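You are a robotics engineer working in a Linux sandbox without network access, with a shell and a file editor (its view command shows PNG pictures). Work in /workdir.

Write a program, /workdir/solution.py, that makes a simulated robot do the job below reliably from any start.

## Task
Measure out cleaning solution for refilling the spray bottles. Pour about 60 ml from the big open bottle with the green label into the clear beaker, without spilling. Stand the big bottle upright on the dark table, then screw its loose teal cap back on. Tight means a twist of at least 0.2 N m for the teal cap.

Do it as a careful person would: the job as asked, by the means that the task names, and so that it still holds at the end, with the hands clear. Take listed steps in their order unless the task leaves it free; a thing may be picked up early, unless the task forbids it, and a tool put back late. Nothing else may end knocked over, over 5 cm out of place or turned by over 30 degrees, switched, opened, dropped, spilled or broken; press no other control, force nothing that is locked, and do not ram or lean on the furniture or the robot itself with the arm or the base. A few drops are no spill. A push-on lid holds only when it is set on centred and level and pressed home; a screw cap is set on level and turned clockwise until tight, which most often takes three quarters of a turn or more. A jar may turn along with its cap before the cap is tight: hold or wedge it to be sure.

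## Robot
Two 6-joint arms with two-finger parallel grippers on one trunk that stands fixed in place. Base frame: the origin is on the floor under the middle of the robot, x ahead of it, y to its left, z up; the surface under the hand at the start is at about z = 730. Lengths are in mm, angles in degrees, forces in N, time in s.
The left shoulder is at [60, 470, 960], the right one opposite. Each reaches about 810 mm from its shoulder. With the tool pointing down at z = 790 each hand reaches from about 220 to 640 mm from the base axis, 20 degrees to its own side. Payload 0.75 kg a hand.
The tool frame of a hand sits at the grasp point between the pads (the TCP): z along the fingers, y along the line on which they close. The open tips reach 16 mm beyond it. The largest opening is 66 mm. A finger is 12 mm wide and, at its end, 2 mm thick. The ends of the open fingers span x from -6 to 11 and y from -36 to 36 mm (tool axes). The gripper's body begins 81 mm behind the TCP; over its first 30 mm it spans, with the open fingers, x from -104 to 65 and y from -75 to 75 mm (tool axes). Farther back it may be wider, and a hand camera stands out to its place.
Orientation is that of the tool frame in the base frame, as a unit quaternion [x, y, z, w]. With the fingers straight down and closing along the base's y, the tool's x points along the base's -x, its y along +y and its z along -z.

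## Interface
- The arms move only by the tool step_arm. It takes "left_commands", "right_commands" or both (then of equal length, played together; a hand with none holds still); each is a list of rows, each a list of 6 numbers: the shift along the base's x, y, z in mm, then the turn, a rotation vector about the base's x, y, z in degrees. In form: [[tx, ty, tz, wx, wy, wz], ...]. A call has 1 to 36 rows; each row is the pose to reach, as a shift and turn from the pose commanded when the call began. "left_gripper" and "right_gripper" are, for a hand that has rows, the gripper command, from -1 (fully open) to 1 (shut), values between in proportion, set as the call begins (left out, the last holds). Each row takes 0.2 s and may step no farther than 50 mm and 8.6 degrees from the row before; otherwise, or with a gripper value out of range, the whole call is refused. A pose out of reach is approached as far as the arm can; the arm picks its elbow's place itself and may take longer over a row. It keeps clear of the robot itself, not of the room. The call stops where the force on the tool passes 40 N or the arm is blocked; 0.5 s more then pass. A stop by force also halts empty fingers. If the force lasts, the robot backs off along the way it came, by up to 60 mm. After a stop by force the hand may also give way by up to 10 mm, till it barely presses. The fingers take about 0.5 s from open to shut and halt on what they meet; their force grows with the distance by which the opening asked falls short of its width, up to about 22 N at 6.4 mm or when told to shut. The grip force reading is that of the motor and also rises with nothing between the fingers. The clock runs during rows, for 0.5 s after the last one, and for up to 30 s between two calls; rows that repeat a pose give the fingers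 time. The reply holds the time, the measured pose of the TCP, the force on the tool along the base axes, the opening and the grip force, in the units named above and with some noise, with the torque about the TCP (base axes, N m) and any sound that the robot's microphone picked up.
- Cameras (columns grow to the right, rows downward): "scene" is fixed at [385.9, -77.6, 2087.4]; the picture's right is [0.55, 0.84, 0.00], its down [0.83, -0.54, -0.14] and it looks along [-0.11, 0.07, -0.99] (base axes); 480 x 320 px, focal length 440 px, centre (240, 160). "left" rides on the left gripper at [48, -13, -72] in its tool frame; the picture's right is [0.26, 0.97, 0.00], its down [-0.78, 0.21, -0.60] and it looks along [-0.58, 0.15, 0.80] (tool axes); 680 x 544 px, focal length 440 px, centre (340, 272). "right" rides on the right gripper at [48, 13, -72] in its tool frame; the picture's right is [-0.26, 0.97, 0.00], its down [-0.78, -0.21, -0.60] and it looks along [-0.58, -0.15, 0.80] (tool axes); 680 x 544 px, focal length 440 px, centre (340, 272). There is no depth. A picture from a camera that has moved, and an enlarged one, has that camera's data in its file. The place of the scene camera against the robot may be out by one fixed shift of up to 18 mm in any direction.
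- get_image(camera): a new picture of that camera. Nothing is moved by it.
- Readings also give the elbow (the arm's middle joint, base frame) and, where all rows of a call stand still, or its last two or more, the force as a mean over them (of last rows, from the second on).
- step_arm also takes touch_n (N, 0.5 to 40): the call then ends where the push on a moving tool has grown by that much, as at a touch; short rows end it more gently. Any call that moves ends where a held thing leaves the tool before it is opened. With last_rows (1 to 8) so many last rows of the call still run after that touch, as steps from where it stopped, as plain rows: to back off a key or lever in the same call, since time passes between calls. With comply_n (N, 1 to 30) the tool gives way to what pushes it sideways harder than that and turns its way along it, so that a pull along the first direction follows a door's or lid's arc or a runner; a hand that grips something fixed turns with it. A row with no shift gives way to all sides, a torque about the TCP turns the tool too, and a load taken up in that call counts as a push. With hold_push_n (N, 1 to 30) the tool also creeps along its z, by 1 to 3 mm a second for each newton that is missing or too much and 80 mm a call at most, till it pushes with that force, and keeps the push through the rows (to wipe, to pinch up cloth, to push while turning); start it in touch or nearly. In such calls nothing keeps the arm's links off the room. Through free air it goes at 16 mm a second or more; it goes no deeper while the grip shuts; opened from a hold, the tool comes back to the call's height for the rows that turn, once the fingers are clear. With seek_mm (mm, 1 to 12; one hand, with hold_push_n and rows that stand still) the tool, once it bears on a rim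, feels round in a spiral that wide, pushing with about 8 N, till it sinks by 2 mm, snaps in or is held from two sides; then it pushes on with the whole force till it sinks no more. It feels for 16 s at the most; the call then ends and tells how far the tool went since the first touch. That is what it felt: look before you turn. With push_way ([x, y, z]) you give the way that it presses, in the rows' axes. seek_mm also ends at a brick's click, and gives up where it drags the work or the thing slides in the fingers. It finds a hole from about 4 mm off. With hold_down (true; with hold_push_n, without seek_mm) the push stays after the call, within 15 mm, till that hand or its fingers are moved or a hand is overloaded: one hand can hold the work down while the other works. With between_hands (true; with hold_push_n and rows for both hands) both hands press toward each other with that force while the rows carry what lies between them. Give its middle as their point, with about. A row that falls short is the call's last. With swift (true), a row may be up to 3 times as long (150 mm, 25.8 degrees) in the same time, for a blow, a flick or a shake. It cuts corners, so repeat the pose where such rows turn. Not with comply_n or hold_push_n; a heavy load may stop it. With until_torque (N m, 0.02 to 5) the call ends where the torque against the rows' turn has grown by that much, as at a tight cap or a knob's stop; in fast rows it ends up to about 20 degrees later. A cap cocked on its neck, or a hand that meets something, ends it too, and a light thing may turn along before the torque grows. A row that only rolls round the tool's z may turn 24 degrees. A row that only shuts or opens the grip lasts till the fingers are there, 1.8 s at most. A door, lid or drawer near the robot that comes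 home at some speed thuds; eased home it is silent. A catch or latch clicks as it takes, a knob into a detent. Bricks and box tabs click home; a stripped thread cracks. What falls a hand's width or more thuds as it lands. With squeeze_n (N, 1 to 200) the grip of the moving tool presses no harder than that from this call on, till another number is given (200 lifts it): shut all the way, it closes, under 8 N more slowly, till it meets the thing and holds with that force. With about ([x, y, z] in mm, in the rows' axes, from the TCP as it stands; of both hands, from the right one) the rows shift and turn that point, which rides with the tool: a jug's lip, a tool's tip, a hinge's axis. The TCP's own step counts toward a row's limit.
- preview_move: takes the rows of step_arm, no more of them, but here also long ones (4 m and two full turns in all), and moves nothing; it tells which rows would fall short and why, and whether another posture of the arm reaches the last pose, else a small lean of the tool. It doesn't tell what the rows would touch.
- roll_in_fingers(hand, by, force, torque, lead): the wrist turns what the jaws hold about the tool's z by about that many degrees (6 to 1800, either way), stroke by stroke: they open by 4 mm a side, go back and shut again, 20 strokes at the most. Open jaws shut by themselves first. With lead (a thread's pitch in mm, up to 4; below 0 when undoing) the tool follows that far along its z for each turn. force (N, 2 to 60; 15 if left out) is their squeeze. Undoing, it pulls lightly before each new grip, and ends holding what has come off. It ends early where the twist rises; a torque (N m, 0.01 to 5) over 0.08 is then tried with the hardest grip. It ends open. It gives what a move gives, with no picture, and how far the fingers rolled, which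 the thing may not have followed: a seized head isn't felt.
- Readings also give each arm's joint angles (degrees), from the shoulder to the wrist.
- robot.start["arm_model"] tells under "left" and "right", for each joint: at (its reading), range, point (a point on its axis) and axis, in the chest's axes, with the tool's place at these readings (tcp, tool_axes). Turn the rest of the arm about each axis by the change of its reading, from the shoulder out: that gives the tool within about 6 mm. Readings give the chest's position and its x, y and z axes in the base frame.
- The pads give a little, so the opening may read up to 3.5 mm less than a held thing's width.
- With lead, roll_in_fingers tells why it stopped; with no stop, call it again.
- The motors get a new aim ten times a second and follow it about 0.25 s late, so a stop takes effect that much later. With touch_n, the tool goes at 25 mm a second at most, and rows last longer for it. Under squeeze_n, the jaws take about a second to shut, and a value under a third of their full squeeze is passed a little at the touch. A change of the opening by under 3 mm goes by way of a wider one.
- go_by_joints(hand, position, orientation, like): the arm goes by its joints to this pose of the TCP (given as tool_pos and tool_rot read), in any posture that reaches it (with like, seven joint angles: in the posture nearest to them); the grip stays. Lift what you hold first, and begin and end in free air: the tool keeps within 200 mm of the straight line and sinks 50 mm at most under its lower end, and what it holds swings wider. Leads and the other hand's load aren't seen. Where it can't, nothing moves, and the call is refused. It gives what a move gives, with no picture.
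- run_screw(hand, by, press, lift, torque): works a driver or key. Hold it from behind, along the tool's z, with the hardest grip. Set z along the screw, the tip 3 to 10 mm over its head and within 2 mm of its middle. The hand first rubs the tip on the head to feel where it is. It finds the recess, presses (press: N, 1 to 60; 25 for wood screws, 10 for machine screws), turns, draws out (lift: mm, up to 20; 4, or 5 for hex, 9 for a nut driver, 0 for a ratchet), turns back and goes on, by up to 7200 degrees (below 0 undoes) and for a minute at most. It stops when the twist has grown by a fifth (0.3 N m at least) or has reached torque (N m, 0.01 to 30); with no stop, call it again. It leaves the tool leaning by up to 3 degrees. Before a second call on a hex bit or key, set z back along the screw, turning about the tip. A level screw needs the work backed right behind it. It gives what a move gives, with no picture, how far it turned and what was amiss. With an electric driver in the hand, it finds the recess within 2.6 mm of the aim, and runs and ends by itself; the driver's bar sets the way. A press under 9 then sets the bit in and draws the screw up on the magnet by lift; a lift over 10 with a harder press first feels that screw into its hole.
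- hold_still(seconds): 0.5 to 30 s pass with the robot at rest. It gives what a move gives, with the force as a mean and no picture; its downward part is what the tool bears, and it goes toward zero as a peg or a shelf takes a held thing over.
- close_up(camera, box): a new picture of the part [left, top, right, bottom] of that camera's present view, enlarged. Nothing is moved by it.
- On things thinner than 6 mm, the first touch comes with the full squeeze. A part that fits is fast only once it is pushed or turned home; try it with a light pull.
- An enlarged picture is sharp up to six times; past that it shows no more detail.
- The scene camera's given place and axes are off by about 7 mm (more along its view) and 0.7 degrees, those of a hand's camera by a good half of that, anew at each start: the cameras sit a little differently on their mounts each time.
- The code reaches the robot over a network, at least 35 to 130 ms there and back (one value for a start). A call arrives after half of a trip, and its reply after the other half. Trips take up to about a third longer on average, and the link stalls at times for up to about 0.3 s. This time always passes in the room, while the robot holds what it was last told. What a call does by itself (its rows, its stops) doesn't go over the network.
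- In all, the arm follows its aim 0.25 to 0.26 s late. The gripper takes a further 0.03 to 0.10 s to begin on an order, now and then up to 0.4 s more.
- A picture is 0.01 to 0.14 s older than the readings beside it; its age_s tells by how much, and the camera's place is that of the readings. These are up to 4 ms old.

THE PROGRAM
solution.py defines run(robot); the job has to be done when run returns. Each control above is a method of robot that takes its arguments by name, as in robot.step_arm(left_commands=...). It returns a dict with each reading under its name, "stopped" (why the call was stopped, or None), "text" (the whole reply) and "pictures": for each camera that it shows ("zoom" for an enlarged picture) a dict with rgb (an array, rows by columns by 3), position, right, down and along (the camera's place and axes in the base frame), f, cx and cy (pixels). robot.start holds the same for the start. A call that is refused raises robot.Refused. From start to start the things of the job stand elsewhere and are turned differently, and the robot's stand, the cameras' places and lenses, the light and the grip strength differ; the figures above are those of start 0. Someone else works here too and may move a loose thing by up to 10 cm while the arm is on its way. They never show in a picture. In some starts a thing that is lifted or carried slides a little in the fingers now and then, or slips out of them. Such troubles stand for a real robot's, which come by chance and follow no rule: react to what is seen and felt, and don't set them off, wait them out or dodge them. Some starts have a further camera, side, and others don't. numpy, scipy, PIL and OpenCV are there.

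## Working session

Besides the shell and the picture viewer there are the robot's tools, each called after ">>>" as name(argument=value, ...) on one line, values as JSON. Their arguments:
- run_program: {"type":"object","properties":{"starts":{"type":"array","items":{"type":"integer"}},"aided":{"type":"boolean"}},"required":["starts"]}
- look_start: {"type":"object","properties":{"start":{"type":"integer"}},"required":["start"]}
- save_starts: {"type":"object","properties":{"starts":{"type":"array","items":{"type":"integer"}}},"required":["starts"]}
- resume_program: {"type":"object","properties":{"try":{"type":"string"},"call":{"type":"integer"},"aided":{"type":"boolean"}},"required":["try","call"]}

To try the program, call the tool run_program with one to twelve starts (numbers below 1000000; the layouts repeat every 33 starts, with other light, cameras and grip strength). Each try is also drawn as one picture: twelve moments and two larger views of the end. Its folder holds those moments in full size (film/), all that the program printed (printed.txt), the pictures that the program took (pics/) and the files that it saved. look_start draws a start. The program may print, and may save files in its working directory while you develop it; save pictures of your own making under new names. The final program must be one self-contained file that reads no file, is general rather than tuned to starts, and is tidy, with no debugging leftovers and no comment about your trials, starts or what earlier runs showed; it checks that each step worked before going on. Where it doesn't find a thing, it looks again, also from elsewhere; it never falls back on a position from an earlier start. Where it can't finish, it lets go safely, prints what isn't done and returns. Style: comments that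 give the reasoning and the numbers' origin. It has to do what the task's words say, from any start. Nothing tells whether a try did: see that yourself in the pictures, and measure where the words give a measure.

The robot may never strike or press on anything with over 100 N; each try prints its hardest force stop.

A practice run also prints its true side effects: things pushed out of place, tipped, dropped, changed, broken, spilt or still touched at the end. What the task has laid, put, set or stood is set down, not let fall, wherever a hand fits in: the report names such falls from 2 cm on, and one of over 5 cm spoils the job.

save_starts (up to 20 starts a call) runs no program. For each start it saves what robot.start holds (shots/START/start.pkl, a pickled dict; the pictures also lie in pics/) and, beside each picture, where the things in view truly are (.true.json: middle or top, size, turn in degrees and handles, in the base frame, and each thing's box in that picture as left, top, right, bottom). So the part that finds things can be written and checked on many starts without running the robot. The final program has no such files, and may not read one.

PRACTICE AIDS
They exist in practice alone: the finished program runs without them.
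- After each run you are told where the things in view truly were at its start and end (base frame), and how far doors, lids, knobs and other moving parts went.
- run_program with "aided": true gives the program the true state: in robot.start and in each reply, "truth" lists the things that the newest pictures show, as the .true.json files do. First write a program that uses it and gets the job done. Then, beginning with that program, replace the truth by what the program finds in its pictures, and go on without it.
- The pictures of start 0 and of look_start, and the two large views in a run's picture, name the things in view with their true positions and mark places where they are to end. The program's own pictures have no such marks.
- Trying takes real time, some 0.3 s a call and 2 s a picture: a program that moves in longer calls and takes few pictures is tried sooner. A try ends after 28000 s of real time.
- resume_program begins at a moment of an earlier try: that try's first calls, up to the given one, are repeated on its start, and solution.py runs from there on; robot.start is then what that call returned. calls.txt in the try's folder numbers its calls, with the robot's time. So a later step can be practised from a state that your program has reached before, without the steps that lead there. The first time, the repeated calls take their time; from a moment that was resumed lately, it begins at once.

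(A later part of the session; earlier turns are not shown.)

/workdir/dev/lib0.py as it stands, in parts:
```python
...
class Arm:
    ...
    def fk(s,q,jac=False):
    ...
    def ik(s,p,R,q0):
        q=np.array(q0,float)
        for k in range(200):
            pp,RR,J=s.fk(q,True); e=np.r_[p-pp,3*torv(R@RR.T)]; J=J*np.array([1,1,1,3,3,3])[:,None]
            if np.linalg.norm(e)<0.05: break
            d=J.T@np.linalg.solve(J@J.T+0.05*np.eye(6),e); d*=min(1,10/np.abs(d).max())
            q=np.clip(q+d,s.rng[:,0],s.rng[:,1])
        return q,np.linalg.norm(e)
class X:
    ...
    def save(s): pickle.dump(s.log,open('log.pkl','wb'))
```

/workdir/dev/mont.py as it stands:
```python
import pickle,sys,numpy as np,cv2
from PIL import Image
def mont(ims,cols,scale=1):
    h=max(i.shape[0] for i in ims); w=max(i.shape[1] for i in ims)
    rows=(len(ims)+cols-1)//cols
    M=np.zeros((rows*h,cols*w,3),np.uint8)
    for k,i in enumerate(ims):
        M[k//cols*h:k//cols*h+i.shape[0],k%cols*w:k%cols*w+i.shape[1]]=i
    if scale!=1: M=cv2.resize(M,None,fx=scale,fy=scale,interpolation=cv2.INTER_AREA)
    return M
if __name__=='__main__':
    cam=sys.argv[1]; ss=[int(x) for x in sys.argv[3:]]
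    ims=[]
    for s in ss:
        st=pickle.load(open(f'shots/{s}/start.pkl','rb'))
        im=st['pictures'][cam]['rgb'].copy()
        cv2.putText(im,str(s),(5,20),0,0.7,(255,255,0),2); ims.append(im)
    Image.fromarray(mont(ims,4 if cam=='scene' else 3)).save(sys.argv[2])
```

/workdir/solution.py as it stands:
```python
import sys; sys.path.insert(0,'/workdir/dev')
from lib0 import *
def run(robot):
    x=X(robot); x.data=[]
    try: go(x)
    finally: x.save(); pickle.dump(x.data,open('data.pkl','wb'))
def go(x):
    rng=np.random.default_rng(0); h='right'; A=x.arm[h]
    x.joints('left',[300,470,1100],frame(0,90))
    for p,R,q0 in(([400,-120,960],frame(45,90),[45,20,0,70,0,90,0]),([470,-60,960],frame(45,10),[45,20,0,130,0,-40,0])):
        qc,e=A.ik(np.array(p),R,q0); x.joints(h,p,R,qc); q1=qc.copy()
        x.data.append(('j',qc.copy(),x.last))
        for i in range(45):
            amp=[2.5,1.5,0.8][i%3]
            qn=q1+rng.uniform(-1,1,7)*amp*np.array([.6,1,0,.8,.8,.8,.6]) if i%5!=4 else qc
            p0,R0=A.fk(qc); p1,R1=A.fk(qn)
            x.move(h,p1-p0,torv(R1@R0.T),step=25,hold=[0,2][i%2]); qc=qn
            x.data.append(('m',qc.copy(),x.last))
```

```bash
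cd /workdir; cat > dev/fric.py <<'E'
import pickle,numpy as np,sys
from lib0 import *
np.set_printoptions(suppress=True,linewidth=200,precision=2)
J6=[0,1,3,4,5,6]
for s in(8,21):
    st0=pickle.load(open(f'shots/{s}/start.pkl','rb')); h='right'
    A=Arm(st0['arm_model'][h],np.array(st0['chest position']))
    D=pickle.load(open(f'runs/006_start{s}/data.pkl','rb'))
    for seg in(D[:46],D[46:]):
        Q=[];C=[];T=[]
        for k,qc,o in seg:
            q,e=A.ik(np.array(o[h+'_tool_pos']),Rot.from_quat(o[h+'_tool_rot']).as_matrix(),o[h+'_joint angles'])
            J=A.fk(q,True)[2]; T.append((J[:3].T*180/np.pi/1000@o[h+'_wrist_force']+J[3:].T@o[h+'_torque'])[J6]); Q.append(q[J6]);C.append(qc[J6])
        Q,C,T=map(np.array,(Q,C,T)); dq=np.diff(Q,axis=0); lag=(C-Q)[1:]; T=T[1:]
        print('start',s,Q[0])
        for j in range(6):
            up=dq[:,j]>0.25; dn=dq[:,j]<-0.25; k=np.polyfit(lag[:,j],T[:,j],1)
            print(' j',j,'lag+',lag[up,j].mean().round(2),lag[up,j].std().round(2),'lag-',lag[dn,j].mean().round(2),lag[dn,j].std().round(2),'tau=',k,'res',(T[:,j]-np.polyval(k,lag[:,j])).std().round(2))
        if s==8:
            for i in range(0,16): print(np.diff(C,axis=0)[i],dq[i],lag[i])
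E
python3 dev/fric.py
```

```text
start 8 [46.08 27.68 70.87 -0.07 83.04  1.13]
 j 0 lag+ 0.3 0.08 lag- -0.08 0.1 tau= [-1.22  0.05] res 0.28
 j 1 lag+ -0.2 0.32 lag- -2.53 0.09 tau= [-0.97 -0.3 ] res 1.9
 j 2 lag+ -0.24 0.39 lag- -0.89 0.45 tau= [-4.63 -2.02] res 2.94
 j 3 lag+ 0.19 0.12 lag- -0.06 0.13 tau= [-0.34 -0.01] res 0.17
 j 4 lag+ 0.44 0.22 lag- -0.0 0.24 tau= [-2.72  0.91] res 2.14
 j 5 lag+ 0.23 0.16 lag- -0.1 0.17 tau= [-0.11  0.01] res 0.03
[ 0.41 -1.15 -1.93  1.25  1.65  0.32] [-0.03  0.   -0.95  0.96  0.29 -0.15] [ 0.19 -1.5  -1.62  0.37  0.82  0.13]
[ 0.    1.28  2.69 -2.45 -0.79 -1.16] [ 0.06  0.28  0.92 -1.95  0.13 -0.82] [ 0.13 -0.49  0.15 -0.13 -0.11 -0.21]
[-0.19 -0.65 -0.7   0.94 -0.96  0.39] [-0.08 -0.07  0.2   0.56 -0.86  0.1 ] [ 0.02 -1.07 -0.75  0.25 -0.21  0.08]
[-1.35  1.37  0.41 -0.21  2.09  1.9 ] [-1.16  0.47 -0.05  0.02  1.33  1.92] [-0.17 -0.17 -0.29  0.01  0.55  0.05]
[0. 0. 0. 0. 0. 0.] [-0.03  0.07 -0.07  0.04  0.1  -0.03] [-0.14 -0.24 -0.22 -0.03  0.45  0.08]
[ 1.31 -0.61 -0.6  -0.   -1.71 -1.42] [ 0.73 -0.05  0.08  0.01 -1.41 -1.48] [ 0.44 -0.8  -0.9  -0.04  0.16  0.15]
[-0.75 -0.31  1.88 -0.1   0.   -0.56] [-0.27 -0.02  1.34 -0.1  -0.04 -0.4 ] [-0.04 -1.09 -0.36 -0.04  0.2  -0.02]
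[ 0.74 -0.42 -0.8  -0.09  0.01 -0.21] [ 0.49  0.03 -0.04 -0.3  -0.12 -0.18] [ 0.2  -1.54 -1.12  0.17  0.32 -0.05]
[ 0.15  0.95 -0.45  0.09 -0.51  0.41] [ 0.2  -0.01 -0.04 -0.   -0.56  0.2 ] [ 0.15 -0.58 -1.53  0.26  0.38  0.16]
[0. 0. 0. 0. 0. 0.] [ 0.03  0.02 -0.13 -0.04  0.01  0.04] [ 0.12 -0.6  -1.4   0.3   0.37  0.12]
[-0.41  0.43 -1.56  0.34 -0.51 -0.4 ] [-0.09  0.02 -1.83  0.62  0.05 -0.19] [-0.2  -0.2  -1.12  0.02 -0.19 -0.09]
[ 0.17 -1.21  0.69  0.79  0.55  0.36] [ 0.01  0.02  0.23  0.72 -0.05  0.27] [-0.05 -1.42 -0.66  0.09  0.4   0.  ]
[ 0.31  2.46  2.2  -0.57 -0.13  0.74] [ 0.01  0.64  2.48 -0.46 -0.18  0.7 ] [ 0.25  0.39 -0.94 -0.01  0.45  0.05]
[ 0.5  -0.79 -1.2  -0.01  0.37  0.15] [ 0.4   0.16 -0.72 -0.03  0.45  0.04] [ 0.36 -0.56 -1.42  0.02  0.37  0.16]
[0. 0. 0. 0. 0. 0.] [ 0.01  0.04 -0.09  0.    0.04  0.01] [ 0.35 -0.6  -1.33  0.02  0.32  0.15]
[-1.15 -0.17  1.11 -1.53  0.85  0.77] [-0.76 -0.06  0.46 -1.4   0.45  0.56] [-0.04 -0.71 -0.68 -0.11  0.72  0.36]
start 8 [ 45.25  26.09 112.14   0.22 -35.4   -0.07]
 j 0 lag+ 0.16 0.16 lag- -0.15 0.14 tau= [-1.06 -0.01] res 0.46
 j 1 lag+ -0.27 0.11 lag- -2.28 0.18 tau= [-3.59 -3.51] res 0.68
 j 2 lag+ 0.25 0.14 lag- -0.62 0.07 tau= [-4.19 -0.27] res 1.48
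 j 3 lag+ 0.07 0.45 lag- 0.15 0.33 tau= [-0.03  0.02] res 0.12
 j 4 lag+ -0.1 0.26 lag- -0.42 0.21 tau= [-0.36  0.35] res 0.95
 j 5 lag+ -0.15 0.27 lag- -0.06 0.38 tau= [-0.03  0.  ] res 0.07
[ 1.48  1.41 -0.31  1.51 -1.65  0.63] [ 1.03 -0.06 -0.    1.14 -1.65  0.58] [ 0.19 -0.95 -0.06  0.12 -0.63  0.09]
[-0.96 -0.51  1.02 -2.17  1.32 -0.77] [-0.69  0.05  0.52 -2.3   1.19 -0.01] [-0.08 -1.5   0.44  0.25 -0.49 -0.67]
[-0.48 -1.52 -1.35  0.97  0.78 -0.2 ] [-0.68 -0.71 -0.07  0.36  0.43 -0.13] [ 0.12 -2.31 -0.84  0.87 -0.14 -0.74]
[ 0.57  2.23  2.01 -0.62  1.47  1.77] [ 0.17  0.26  0.84 -0.36  1.42  1.25] [ 0.52 -0.35  0.33  0.61 -0.09 -0.23]
[0. 0. 0. 0. 0. 0.] [ 0.01 -0.02 -0.02 -0.01  0.18  0.07] [ 0.52 -0.33  0.35  0.62 -0.27 -0.3 ]
[-0.61 -1.2  -1.41  0.77 -1.66 -1.62] [-0.02 -0.1  -0.13  1.71 -1.68 -2.  ] [-0.08 -1.42 -0.93 -0.32 -0.25  0.08]
[ 0.8  -0.05 -0.4  -2.17 -0.35 -0.02] [ 0.45  0.08 -0.63 -2.6  -0.25  0.33] [ 0.27 -1.55 -0.7   0.11 -0.36 -0.27]
[-0.94 -0.09  1.48  2.15  0.87  0.93] [-0.68 -0.03  0.73  1.77  0.44  0.93] [ 0.01 -1.62  0.05  0.48  0.07 -0.26]
[ 0.22 -0.99 -0.95 -0.02 -0.74 -0.41] [-0.02 -0.07 -0.25  0.06 -0.06 -0.2 ] [ 0.24 -2.54 -0.65  0.39 -0.6  -0.47]
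[0. 0. 0. 0. 0. 0.] [ 0.1  -0.06 -0.12  0.42  0.04 -0.36] [ 0.15 -2.48 -0.53 -0.02 -0.64 -0.11]
[ 0.81  0.29 -0.35  0.19 -0.19 -0.14] [ 0.92  0.02 -0.03  0.72 -0.23 -0.71] [ 0.04 -2.22 -0.85 -0.56 -0.59  0.46]
[-1.25  0.81 -0.14 -0.14  0.23 -0.17] [-1.03 -0.03 -0.06 -0.96 -0.23  0.55] [-0.18 -1.38 -0.93  0.26 -0.13 -0.27]
[ 1.55 -2.43 -0.29 -1.76  0.62 -0.4 ] [ 1.22 -1.72 -0.12 -1.28  0.44 -0.63] [ 0.15 -2.09 -1.1  -0.22  0.04 -0.03]
[-1.5   3.4   0.72  0.16 -1.51  1.1 ] [-1.09  1.37  0.06  0.15 -1.32  0.7 ] [-0.26 -0.07 -0.45 -0.21 -0.15  0.36]
[0. 0. 0. 0. 0. 0.] [-0.03  0.    0.   -0.1   0.07  0.1 ] [-0.23 -0.07 -0.45 -0.11 -0.22  0.26]
[ 1.17 -1.05  0.2  -0.81  1.66 -0.04] [ 0.76  0.05 -0.05 -0.67  1.24 -0.04] [ 0.18 -1.17 -0.2  -0.25  0.2   0.27]
start 21 [45.97 27.63 70.17  0.13 82.81  1.13]
 j 0 lag+ 0.16 0.06 lag- -0.12 0.08 tau= [-1.5   0.01] res 0.27
 j 1 lag+ -0.18 0.13 lag- -2.79 0.0 tau= [-0.99 -0.27] res 2.03
 j 2 lag+ -0.04 0.24 lag- -0.72 0.24 tau= [-7.42 -2.13] res 2.76
 j 3 lag+ 0.06 0.08 lag- -0.17 0.09 tau= [-0.26 -0.03] res 0.18
 j 4 lag+ 0.18 0.22 lag- -0.22 0.25 tau= [-2.65  0.62] res 2.47
 j 5 lag+ 0.2 0.11 lag- -0.02 0.12 tau= [-0.1   0.02] res 0.03
start 21 [ 45.07  26.11 112.17   0.07 -35.42  -0.06]
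 j 0 lag+ 0.15 0.09 lag- -0.13 0.11 tau= [-1.85  0.  ] res 0.38
 j 1 lag+ -0.28 0.15 lag- -2.42 0.07 tau= [-3.64 -3.78] res 0.9
 j 2 lag+ 0.02 0.2 lag- -0.89 0.15 tau= [-5.24 -1.01] res 1.38
 j 3 lag+ -0.07 0.35 lag- -0.0 0.4 tau= [-0.03  0.02] res 0.12
 j 4 lag+ 0.03 0.29 lag- -0.21 0.16 tau= [-0.99  0.4 ] res 0.98
 j 5 lag+ 0.06 0.31 lag- 0.08 0.26 tau= [-0.09  0.01] res 0.06
```

```bash
cd /workdir
mkdir -p src; cat > src/10_geometry.py <<'E'
import cv2
import numpy as np
from scipy.optimize import least_squares
from scipy.spatial.transform import Rotation

TABLE_Z = 730.0            # given in the task
UP = np.array([0.0, 0.0, 1.0])
HANDS = ("left", "right")


class Failure(Exception):
    """A step could not be done."""


# ---------------------------------------------------------------- geometry

def turn(vector):
    """Rotation matrix of a rotation vector in degrees."""
    return cv2.Rodrigues(np.radians(np.asarray(vector, float)))[0]


def turn_vector(matrix):
    return np.degrees(Rotation.from_matrix(matrix).as_rotvec())


def unit(vector):
    vector = np.asarray(vector, float)
    return vector / (np.linalg.norm(vector, axis=-1, keepdims=True) + 1e-12)


def heading(yaw):
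    """Level unit vector, yaw degrees to the left of straight ahead."""
    return np.array([np.cos(np.radians(yaw)), np.sin(np.radians(yaw)), 0.0])


def bearing(vector):
    return float(np.degrees(np.arctan2(vector[1], vector[0])))


def tool_axes(yaw, pitch):
    """Fingers towards yaw and pitch degrees below level, closing along a level line, the
    camera on the lower (or, pointing down, the rear) side."""
    z = heading(yaw) * np.cos(np.radians(pitch)) - UP * np.sin(np.radians(pitch))
    y = heading(yaw + 90)
    return np.column_stack([np.cross(y, z), y, z])


def above(place, height):
    """The point that high over the table at a place."""
    return np.array([place[0], place[1], TABLE_Z + height])


class View:
    """A picture with its pinhole camera; the rows of axes are right, down and along."""

    def __init__(self, picture, position=None, axes=None):
        self.picture = picture
        self.rgb = picture["rgb"]
        self.f = picture["f"]
        # The given centre counts from the picture's corner, arrays from a pixel's middle.
        self.centre = np.array([picture["cx"], picture["cy"]]) - 0.5
        if position is None:
            position = picture["position"]
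            u, _, v = np.linalg.svd([picture["right"], picture["down"], picture["along"]])
            axes = u @ v
        self.position, self.axes = np.array(position, float), axes

    def project(self, points):
        local = (np.asarray(points, float) - self.position) @ self.axes.T
        return self.centre + self.f * local[..., :2] / np.maximum(local[..., 2:], 1e-3)

    def rays(self, pixels):
        flat = (np.asarray(pixels, float) - self.centre) / self.f
        return np.concatenate([flat, np.ones_like(flat[..., :1])], -1) @ self.axes

    def on_plane(self, pixels, z):
        rays = self.rays(pixels)
        return self.position + rays * (z - self.position[2]) / rays[..., 2:]

    def inside(self, pixels, margin=0):
        size = np.array(self.rgb.shape[1::-1])
        return ((pixels >= margin) & (pixels <= size - 1 - margin)).all(-1)


def sample(image, pixels):
    """The image's values at fractional pixels, in the shape of the pixels' array."""
    flat = np.asarray(pixels, np.float32).reshape(-1, 2)
    count = len(flat)
    grid = np.resize(flat, (count // 1024 + 1, 1024, 2))     # remap wants sides under 32767
    values = cv2.remap(image, grid, None, cv2.INTER_LINEAR, borderMode=cv2.BORDER_REPLICATE)
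    return values.reshape(-1, *image.shape[2:])[:count].reshape(pixels.shape[:-1] + image.shape[2:])


def blur(image, sigma):
    return cv2.GaussianBlur(image, (0, 0), sigma)


E
cat > src/20_arm.py <<'E'
# ---------------------------------------------------------------- the arms

JOINTS = [0, 1, 3, 4, 5, 6]      # the third of the seven readings is no joint on this arm
# The wrist is singular when straight, so rows can't lead from one of these postures to the other.
OVERHAND = np.array([45.0, 20, 0, 70, 0, 90, 0])       # wrist bent down
SIDEWAYS = np.array([45.0, 30, 0, 120, 0, -45, 0])     # wrist bent up
# Command minus reading (degrees) of a joint that has just moved up or down: friction and sag,
# measured on this type of arm. They are only first values, each move corrects them.
LAG_UP = np.array([0.16, -0.2, 0, 0.0, 0.1, 0.1, 0.1])
LAG_DOWN = np.array([-0.13, -2.4, 0, -0.75, -0.1, -0.2, -0.1])
ROW_MM, ROW_DEG, MAX_ROWS = 48.0, 8.3, 36              # just under step_arm's limits


class Arm:
    """One arm: its kinematics, the errors of its readings, and moves that make up for friction.
    Poses are (position, axes) and are true ones, unless said otherwise."""

    def __init__(self, body, hand):
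        self.body, self.hand = body, hand
        start = body.robot.start
        model = start["arm_model"][hand]
        chest, chest_axes = np.array(start["chest position"]), np.array(start["chest axes"])
        self.model_at = np.array(model["at"])
        self.limits = np.array(model["range"])
        self.points = chest + np.array(model["point"]) @ chest_axes
        self.joint_axes = unit(np.array(model["axis"]) @ chest_axes)
        self.model_tcp = chest + np.array(model["tcp"]) @ chest_axes
        self.model_axes = Rotation.from_matrix((np.array(model["tool_axes"]) @ chest_axes).T).as_matrix()
        self.shoulder = self.points[1]
        self.offsets = np.zeros(7)                     # true angle minus reading
        position, axes = self.read_pose()
        camera = View(start["pictures"][hand])
        self.camera_place = (camera.position - position) @ axes      # in the tool frame
        self.camera_axes = camera.axes @ axes
        self.lag_up, self.lag_down = LAG_UP.copy(), LAG_DOWN.copy()
        self.command = self.angles()

    def forward(self, angles):
        """Pose and Jacobian (per degree) of the arm model at these angles."""
        axes, shift = np.eye(3), np.zeros(3)
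        spins, pivots = np.zeros((7, 3)), np.zeros((7, 3))
        for j in JOINTS:
            spins[j], pivots[j] = axes @ self.joint_axes[j], axes @ self.points[j] + shift
            axes = axes @ turn(self.joint_axes[j] * (angles[j] - self.model_at[j]))
            shift = pivots[j] - axes @ self.points[j]
        position = axes @ self.model_tcp + shift
        jacobian = np.vstack([np.radians(np.cross(spins, position - pivots)).T, spins.T])
        return position, axes @ self.model_axes, jacobian

    def inverse(self, position, axes, like):
        """Angles at which the arm model has this pose, by damped Newton steps, or None."""
        angles = np.array(like, float)
        weights = np.array([1, 1, 1, 3, 3, 3.0])       # a degree counts as 3 mm
        for _ in range(40):
            now, now_axes, jacobian = self.forward(angles)
            error = np.concatenate([position - now, turn_vector(axes @ now_axes.T)]) * weights
            if np.linalg.norm(error) < 0.02:
                return angles
            jacobian = jacobian * weights[:, None]
            step = jacobian.T @ np.linalg.solve(jacobian @ jacobian.T + 0.01 * np.eye(6), error)
            angles += step * min(1.0, 20 / np.abs(step).max())
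        return None

    def solve(self, position, axes, like, margin=0.0):
        """Readings at which the tool truly has this pose, margin inside the limits, or None."""
        angles = self.inverse(position, axes, like + self.offsets)
        if angles is None or angles[5] * like[5] < 0:
            return None
        angles = angles - self.offsets
        room = np.minimum(angles - self.limits[:, 0], self.limits[:, 1] - angles)
        # The arm is stretched at an elbow reading of 11; the wrist is singular at 0.
        if room[JOINTS].min() < margin or angles[3] < 12 + 3 * margin or abs(angles[5]) < 3 * margin:
            return None
        return angles

    def read(self, name):
        return self.body.readings[self.hand + "_" + name]

    def read_pose(self):
        return np.array(self.read("tool_pos")), Rotation.from_quat(self.read("tool_rot")).as_matrix()

    def angles(self):
        """The joints' readings, refined by the tool's position, which is read more finely."""
        coarse = np.array(self.read("joint angles"))
        position, axes, jacobian = self.forward(coarse)
        read_position, read_axes = self.read_pose()
        error = np.concatenate([read_position - position, turn_vector(read_axes @ axes.T)])
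        return coarse + jacobian.T @ np.linalg.solve(jacobian @ jacobian.T + np.diag([2.0] * 3 + [4.0] * 3), error)

    def pose(self, angles=None):
        return self.forward((self.angles() if angles is None else angles) + self.offsets)[:2]

    def view(self, picture, angles=None):
        """A picture of this hand's camera, with the camera's true place."""
        position, axes = self.pose(angles)
        return View(picture, position + axes @ self.camera_place, self.camera_axes @ axes.T)

    def look(self):
        return self.view(self.body.robot.get_image(camera=self.hand)["pictures"][self.hand])

    def call(self, control, **arguments):
        return self.body.call(control, **arguments)

    def send(self, commands, hold=1, grip=None, **options):
        """Play commanded joint angles as rows, in as many calls as it takes."""
        commands = list(commands) + [commands[-1]] * hold
        poses = [self.forward(angles)[:2] for angles in [self.command] + commands]
        rows = []
        for (before, before_axes), (after, after_axes), first, last in zip(
                poses, poses[1:], [self.command] + commands, commands):
            parts = int(max(np.linalg.norm(after - before) / ROW_MM,
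                            np.linalg.norm(turn_vector(after_axes @ before_axes.T)) / ROW_DEG)) + 1
            rows += [first + (last - first) * (k + 1) / parts for k in range(parts)]
        if grip is not None:
            options[self.hand + "_gripper"] = grip
        while rows:
            origin, origin_axes, _ = self.forward(self.command)
            poses = [self.forward(angles)[:2] for angles in rows[:MAX_ROWS]]
            options[self.hand + "_commands"] = [
                np.concatenate([position - origin, turn_vector(axes @ origin_axes.T)]).tolist()
                for position, axes in poses]
            reply = self.call("step_arm", **options)
            self.command, rows = rows[:MAX_ROWS][-1], rows[MAX_ROWS:]
            if reply["stopped"] or "out of reach" in reply["text"]:
                self.take_command()
                raise Failure("the %s arm was stopped: %s" % (self.hand, reply["stopped"] or reply["text"]))
        return reply

    def take_command(self):
        """Make the command known again after a call that has set it by itself."""
        self.jump(self.angles())

    def jump(self, angles):
        """Go to these readings by the joints, with the command midway between the two lags."""
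        command = np.clip(angles + (self.lag_up + self.lag_down) / 2, *self.limits.T)
        position, axes, _ = self.forward(command)
        reply = self.call("go_by_joints", hand=self.hand, position=position.tolist(),
                          orientation=Rotation.from_matrix(axes).as_quat().tolist(), like=command.tolist())
        self.command = command
        if reply["stopped"]:
            raise Failure("the %s arm was stopped: %s" % (self.hand, reply["stopped"]))

    def follow(self, poses, **options):
        """Go through the poses, one a row. Each joint's command leads by its lag for the way
        in which it is to move; a joint that is to stay keeps its lead."""
        angles = begin = self.angles()
        lead, way, commands = self.command - angles, np.zeros(7), []
        for position, axes in poses:
            target = self.solve(position, axes, angles)
            if target is None:
                raise Failure("the %s arm can't reach %s" % (self.hand, np.round(position)))
            change = target - angles
            moves = np.abs(change) > 0.02
            way = np.where(moves, np.sign(change), way)
            lead = np.where(moves, np.where(change > 0, self.lag_up, self.lag_down), lead)
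            commands.append(target + lead)
            angles = target
        reply = self.send(commands, **options)
        self.learn_lags(begin, angles, way)
        return reply

    def learn_lags(self, begin, target, way):
        """A joint that fell short or ran over shows the lag of the way it was driven."""
        error = np.clip(target - self.angles(), -1, 1)
        long_move = np.abs(target - begin) > 3         # the sag may have changed: shift both lags
        self.lag_up += error * np.where(way > 0, 1, 0.7 * long_move)
        self.lag_down += error * np.where(way < 0, 1, 0.7 * long_move)
        overlap = np.maximum(self.lag_down - self.lag_up, 0)
        self.lag_up += overlap * (way <= 0)
        self.lag_down -= overlap * (way > 0)

    def move(self, position, axes=None, step=20.0, step_deg=6.0, within=None, **options):
        """Go in a straight line, step mm a row; then correct till within so many mm."""
        begin, begin_axes = self.pose()
        axes = begin_axes if axes is None else axes
        self.follow(line((begin, begin_axes), (position, axes), step, step_deg), **options)
        for _ in range(5 if within else 0):
            if np.linalg.norm(self.pose()[0] - position) < within:
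                break
            self.follow([(position, axes)], **options)

    def set_grip(self, command, **options):
        self.send([self.command], hold=3, grip=command, **options)
        return self.read("width")


def line(first, last, step, step_deg):
    """Poses along a straight line, without the first."""
    shift, spin = last[0] - first[0], turn_vector(last[1] @ first[1].T)
    count = int(max(np.linalg.norm(shift) / step, np.linalg.norm(spin) / step_deg)) + 1
    return [(first[0] + shift * k / count, turn(spin * k / count) @ first[1]) for k in range(1, count + 1)]


class Body:
    """The robot with its latest readings, its arms and its scene camera."""

    def __init__(self, robot):
        self.robot = robot
        self.readings = dict(robot.start)
        self.arms = {hand: Arm(self, hand) for hand in HANDS}
        self.scene = View(robot.start["pictures"]["scene"])

    def call(self, control, **arguments):
        try:
            reply = getattr(self.robot, control)(**arguments)
        except self.robot.Refused as refusal:
            raise Failure("%s was refused: %s" % (control, refusal))
        self.readings.update(reply)
        return reply

    def scene_view(self, picture):
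        return View(picture, self.scene.position, self.scene.axes)

    def close_up(self, camera, box):
        return self.robot.close_up(camera=camera, box=[int(side) for side in box])["pictures"]["zoom"]


E
cat > dev/build.py <<'E'
import glob,sys
src=''.join(open(f).read() for f in sorted(glob.glob('/workdir/src/*.py')))
open('/workdir/dev/core.py','w').write(src)
if len(sys.argv)>1:
    src+='\n'+open('/workdir/dev/rec.py').read()+'\n'+open('/workdir/dev/'+sys.argv[1]).read()
open('/workdir/solution.py','w').write(src)
compile(src,'solution.py','exec')
E
cat > dev/rec.py <<'E'
# ---- development only
import pickle as _pk, traceback as _tb
np.set_printoptions(suppress=True,linewidth=200,precision=2)
class Rec:
    def __init__(s,r): s.r=r; s.start=r.start; s.Refused=r.Refused; s.log=[('start',{},r.start)]
    def __getattr__(s,n):
        f=getattr(s.r,n)
        def g(**k):
            o=f(**k); s.log.append((n,k,o)); return o
        return g
KEEP={}
def run(robot):
    r=Rec(robot)
    try: go(r)
    except Exception: _tb.print_exc(file=__import__('sys').stdout)
    finally:
        _pk.dump(r.log,open('log.pkl','wb')); _pk.dump(KEEP,open('keep.pkl','wb'))
def show(a,tag=''):
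    p,R=a.pose(); print(tag,a.hand[0],'t',a.body.readings['time_s'],'#',len(a.body.robot.log)-1,p.round(1),'q',a.angles().round(0),'F',a.read('wrist_force'),'w',a.read('width'),a.read('gripper_force'))
def truth(r,name):
    for n,k,o in r.log[::-1]:
        for t in o.get('truth',[]) or []:
            if t['name']==name: return t
E
cat > dev/e1.py <<'E'
def go(r):
    b=Body(r); L,R=b.arms['left'],b.arms['right']
    B=np.array(truth(r,'solution bottle')['centre']);K=np.array(truth(r,'lab beaker')['centre']);C=np.array([400,-153,740.])
    def jump(a,p,ax,like):
        q=a.solve(np.array(p,float),ax,like); a.jump(q); a.call('hold_still',seconds=0.5)
    def mv(a,p,ax,within=0.5):
        n=len(r.log); a.move(np.array(p,float),ax,within=within); print(len(r.log)-n,'calls err',(a.pose()[0]-p).round(1),'lag',a.lag_up,a.lag_down)
    for a in(L,R): jump(a,[300,a.shoulder[1],1100],tool_axes(0,90),OVERHAND*[0,1,1,1,1,1,1])
    for i in range(3):
        for j in range(3): b.close_up('scene',[i*160,j*106,i*160+160,j*106+107])
    for a,s in((L,1),(R,-1)):
        for x,y,z,yaw,pitch in((380,330,1050,-30,100),(450,200,1000,-90,105),(400,100,1030,-10,105),(500,250,980,30,95),(380,200,1000,-130,95),(420,130,960,-50,75)):
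            jump(a,[x,s*y,z],tool_axes(s*yaw,pitch),OVERHAND); a.look()
        jump(a,[330,s*330,1000],tool_axes(0,0),SIDEWAYS)
        for g in(0.3,-0.3,-1):
            a.set_grip(g); a.look(); b.close_up(a.hand,[170,60,540,356])
    # each hand seen by the other
    jump(L,[450,150,1000],tool_axes(-45,0),SIDEWAYS); jump(R,[400,-100,950],tool_axes(60,25),SIDEWAYS); R.look()
    jump(L,[330,330,1000],tool_axes(0,0),SIDEWAYS)
    # bottle from the side
    yaw=45
    for d,z,p in((150,860,25),(130,830,30),(70,830,35)):
        mv(R,above(B,z-730)-d*heading(yaw),tool_axes(yaw,p)); v=R.look()
        for h in(20,80,140):
            u=v.project(above(B,h)); x0,y0=np.clip(u-[136,109],0,[680-272,544-218]); b.close_up('right',[x0,y0,x0+272,y0+218])
    mv(R,above(B,150)-150*heading(yaw),tool_axes(yaw,25),3); mv(R,[330,-250,1000],tool_axes(30,10),3)
    jump(R,[400,-200,1000],tool_axes(45,90),OVERHAND)
    for z,p,yaw,d in((850,90,0,0),(790,90,0,0),(775,90,90,0),(770,65,0,30),(770,65,90,30)):
        mv(R,above(C,z-730)-d*heading(yaw),tool_axes(yaw,p)); v=R.look()
        u=v.project(C); x0,y0=np.clip(u-[100,80],0,[680-200,544-160]); b.close_up('right',[x0,y0,x0+200,y0+160])
    mv(R,[400,-200,1000],tool_axes(45,90),3)
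    yaw=-45
    for d,z,p in((150,870,25),(100,830,35)):
        mv(L,above(K,z-730)-d*heading(yaw),tool_axes(yaw,p)); v=L.look()
E
python3 dev/build.py e1.py
```

```text
(no output)
```

>>> run_program(starts=[12], aided=true)

```text
start 12: the program ran to its end; ended at 162 s after 169 calls; force stops 0; side effects: none; picture: runs/007_start12/film.png
truly, at the start (base frame, mm): solution bottle middle [527.0, -10.0, 808.0], turned -158.0 degrees; lab beaker middle [414.0, 119.0, 777.0], turned -52.0 degrees; dark table top [650.0, 92.0, 730.0], turned -180.0 degrees; flip lid of the solution bottle middle [400.0, -153.0, 750.0], turned to -0.0 degrees (shut 0.0, open 150.0); teal cap middle [400.0, -153.0, 740.0], turned -180.0 degrees; white spray button middle [512.0, -308.0, 839.0], slid to -0.0 (shut 0.0, open 5.0); white spray head middle [512.0, -308.0, 807.0], turned 70.0 degrees; white-topped spray bottle middle [512.0, -308.0, 777.0], turned 70.0 degrees; dip tube of the white head middle [511.0, -304.0, 756.0], turned to -0.1 degrees (shut -32.0, open 32.0); pink spray button middle [583.0, -334.0, 837.0], slid to -0.0 (shut 0.0, open 5.0); pink spray head middle [583.0, -334.0, 805.0], turned -140.0 degrees; purple spray button middle [639.0, -325.0, 837.0], slid to -0.0 (shut 0.0, open 5.0); pink-topped spray bottle middle [583.0, -334.0, 776.0], turned -140.0 degrees; purple spray head middle [639.0, -325.0, 805.0], turned -30.0 degrees; dip tube of the pink head middle [586.0, -332.0, 756.0], turned to -0.1 degrees (shut -32.0, open 32.0); blue spray button middle [520.0, 450.0, 837.0], slid to -0.0 (shut 0.0, open 5.0)
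truly, at the end (base frame, mm): solution bottle middle [527.0, -10.0, 808.0], turned -158.0 degrees; lab beaker middle [414.0, 119.0, 777.0], turned -52.0 degrees; dark table top [650.0, 92.0, 730.0], turned -180.0 degrees; white spray button middle [512.0, -308.0, 839.0], slid to -0.0 (shut 0.0, open 5.0); white spray head middle [512.0, -308.0, 807.0], turned 70.0 degrees; flip lid of the solution bottle middle [400.0, -153.0, 750.0], turned to -0.0 degrees (shut 0.0, open 150.0); teal cap middle [400.0, -153.0, 740.0], turned -180.0 degrees; white-topped spray bottle middle [512.0, -308.0, 777.0], turned 70.0 degrees; pink spray button middle [583.0, -334.0, 837.0], slid to -0.0 (shut 0.0, open 5.0); dip tube of the white head middle [511.0, -304.0, 756.0], turned to -0.1 degrees (shut -32.0, open 32.0); pink spray head middle [583.0, -334.0, 805.0], turned -140.0 degrees; blue spray button middle [520.0, 450.0, 837.0], slid to -0.0 (shut 0.0, open 5.0); blue spray head middle [520.0, 450.0, 805.0], turned 0.0 degrees; blue-topped spray bottle middle [520.0, 450.0, 776.0], turned 0.0 degrees; purple spray button middle [639.0, -325.0, 837.0], slid to -0.0 (shut 0.0, open 5.0); purple spray head middle [639.0, -325.0, 805.0], turned -30.0 degrees
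truly, parts that move: flip lid of the solution bottle turns from 0 (shut) to 150 (open) degrees: -0 at the start, -0 to -0 on the way, -0 at the end; white spray button slides from 0 (shut) to 5 (open) mm: -0 at the start, -0 to -0 on the way, -0 at the end; dip tube of the white head turns from -32 (shut) to 32 (open) degrees: -0.1 at the start, -0.1 to -0.1 on the way, -0.1 at the end; pink spray button slides from 0 (shut) to 5 (open) mm: -0 at the start, -0 to -0 on the way, -0 at the end; purple spray button slides from 0 (shut) to 5 (open) mm: -0 at the start, -0 to -0 on the way, -0 at the end; dip tube of the pink head turns from -32 (shut) to 32 (open) degrees: -0.1 at the start, -0.1 to -0.1 on the way, -0.1 at the end; blue spray button slides from 0 (shut) to 5 (open) mm: -0 at the start, -0 to -0 on the way, -0 at the end; green spray button slides from 0 (shut) to 5 (open) mm: -0 at the start, -0 to -0 on the way, -0 at the end
6 calls err [-0.2  0.4 -0.4] lag [ 0.12 -0.26  0.    0.32  0.17 -0.34  0.15] [-0.13 -1.87  0.   -0.34 -0.33 -0.66 -0.35]
6 calls err [ 0.  -0.4 -0.8] lag [ 0.18 -0.15  0.   -0.    0.48  0.01 -0.22] [-0.13 -2.17  0.   -0.75  0.01 -0.13 -0.22]
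6 calls err [-1.4 -0.  -1.5] lag [ 0.05 -0.38  0.    0.26  0.2  -0.15 -0.07] [-0.12 -2.57  0.   -0.8   0.2  -0.46 -0.07]
2 calls err [-0.2 -0.7 -2.1] lag [ 0.05 -0.41  0.    0.33 -0.01 -0.2   0.08] [-0.04 -2.38  0.   -0.72 -0.01 -0.3   0.08]
2 calls err [-0.6  1.  -2. ] lag [-0.01 -0.01  0.    0.14 -0.25  0.12 -0.06] [-0.25 -1.38  0.   -0.84 -0.26 -0.01 -0.12]
6 calls err [-0.9 -0.9 -0.7] lag [ 0.14 -0.32  0.    0.07 -0.04  0.17 -0.08] [-0.1  -2.43  0.   -0.52 -0.22 -0.32 -0.21]
6 calls err [-0.7 -1.2 -0.9] lag [ 0.13 -0.38  0.    0.04 -0.07 -0.02 -0.02] [ 0.01 -2.51  0.   -0.56 -0.14 -0.2  -0.02]
6 calls err [-0.5 -1.  -1.3] lag [ 0.12 -0.41  0.   -0.13  0.21  0.06  0.07] [-0.03 -2.56  0.   -0.6   0.13 -0.31 -0.09]
6 calls err [0.2 0.5 0.1] lag [-0.05 -0.27  0.   -0.15  0.33  0.31 -0.31] [-0.15 -2.23  0.   -0.61 -0.25 -0.1  -0.62]
6 calls err [ 0.7 -0.7 -0.3] lag [ 0.16 -0.12  0.   -0.01 -0.38  0.22  0.54] [-0.29 -2.24  0.   -0.84 -0.43  0.12  0.25]
1 calls err [-0.7 -0.5 -0.5] lag [ 0.05 -0.03  0.   -0.17 -0.21  0.25  0.33] [-0.36 -2.17  0.   -1.06 -0.21  0.14  0.11]
6 calls err [-0.  -0.8  0.6] lag [-0.05  0.13  0.    0.03  0.34 -0.48 -0.04] [-0.09 -1.25  0.   -0.67 -0.07 -0.48 -0.24]
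6 calls err [ 0.6 -0.   0.8] lag [ 0.23 -0.03  0.    0.22  0.65  0.05 -0.18] [-0.03 -1.79  0.   -0.63  0.28  0.05 -0.36]
```

```bash
cd /workdir; cat > dev/lg.py <<'E'
import pickle,sys,numpy as np,cv2,glob
from PIL import Image
from mont import mont
np.set_printoptions(suppress=True,linewidth=200,precision=2)
def load(run):
    d=glob.glob(f'/workdir/runs/{run}*')[0] if '/' not in run else run
    return pickle.load(open(d+'/log.pkl','rb'))
def pics(L): return [(i,k.get('camera'),n,list(o['pictures'].values())[0]) for i,(n,k,o) in enumerate(L) if n in('get_image','close_up')]
def state(L,i):
    s={}
    for n,k,o in L[:i+1]: s.update(o)
    return s
def sheet(ims,cols,scale=1,out='/tmp/a.png'):
    o=[]
    for t,im in ims:
        im=np.ascontiguousarray(im).copy(); cv2.putText(im,str(t),(5,22),0,0.7,(255,255,0),2); o.append(im)
    Image.fromarray(mont(o,cols,scale)).save(out)
if __name__=='__main__':
    L=load(sys.argv[1]); P=pics(L)
    if len(sys.argv)==2: print(' '.join(f"{i}{c[0]}{'z' if n=='close_up' else ''}" for i,c,n,p in P))
    else:
        D={i:p for i,c,n,p in P}
        sheet([(i,D[int(i)]['rgb']) for i in sys.argv[4:]],int(sys.argv[2]),float(sys.argv[3]))
E
python3 dev/lg.py 007
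```

```text
5sz 6sz 7sz 8sz 9sz 10sz 11sz 12sz 13sz 16l 19l 22l 25l 28l 31l 35l 36lz 38l 39lz 41l 42lz 45r 48r 51r 54r 57r 60r 64r 65rz 67r 68rz 70r 71rz 76r 85r 86rz 87rz 88rz 95r 96rz 97rz 98rz 105r 106rz 107rz 108rz 121r 122rz 129r 130rz 137r 138rz 145r 146rz 153r 154rz 162l 169l
```

```bash
cd /workdir; python3 dev/lg.py 007 4 0.72 76 105 107 108 130 146 153 154 169 65 68 71
```

```text
(no output)
```

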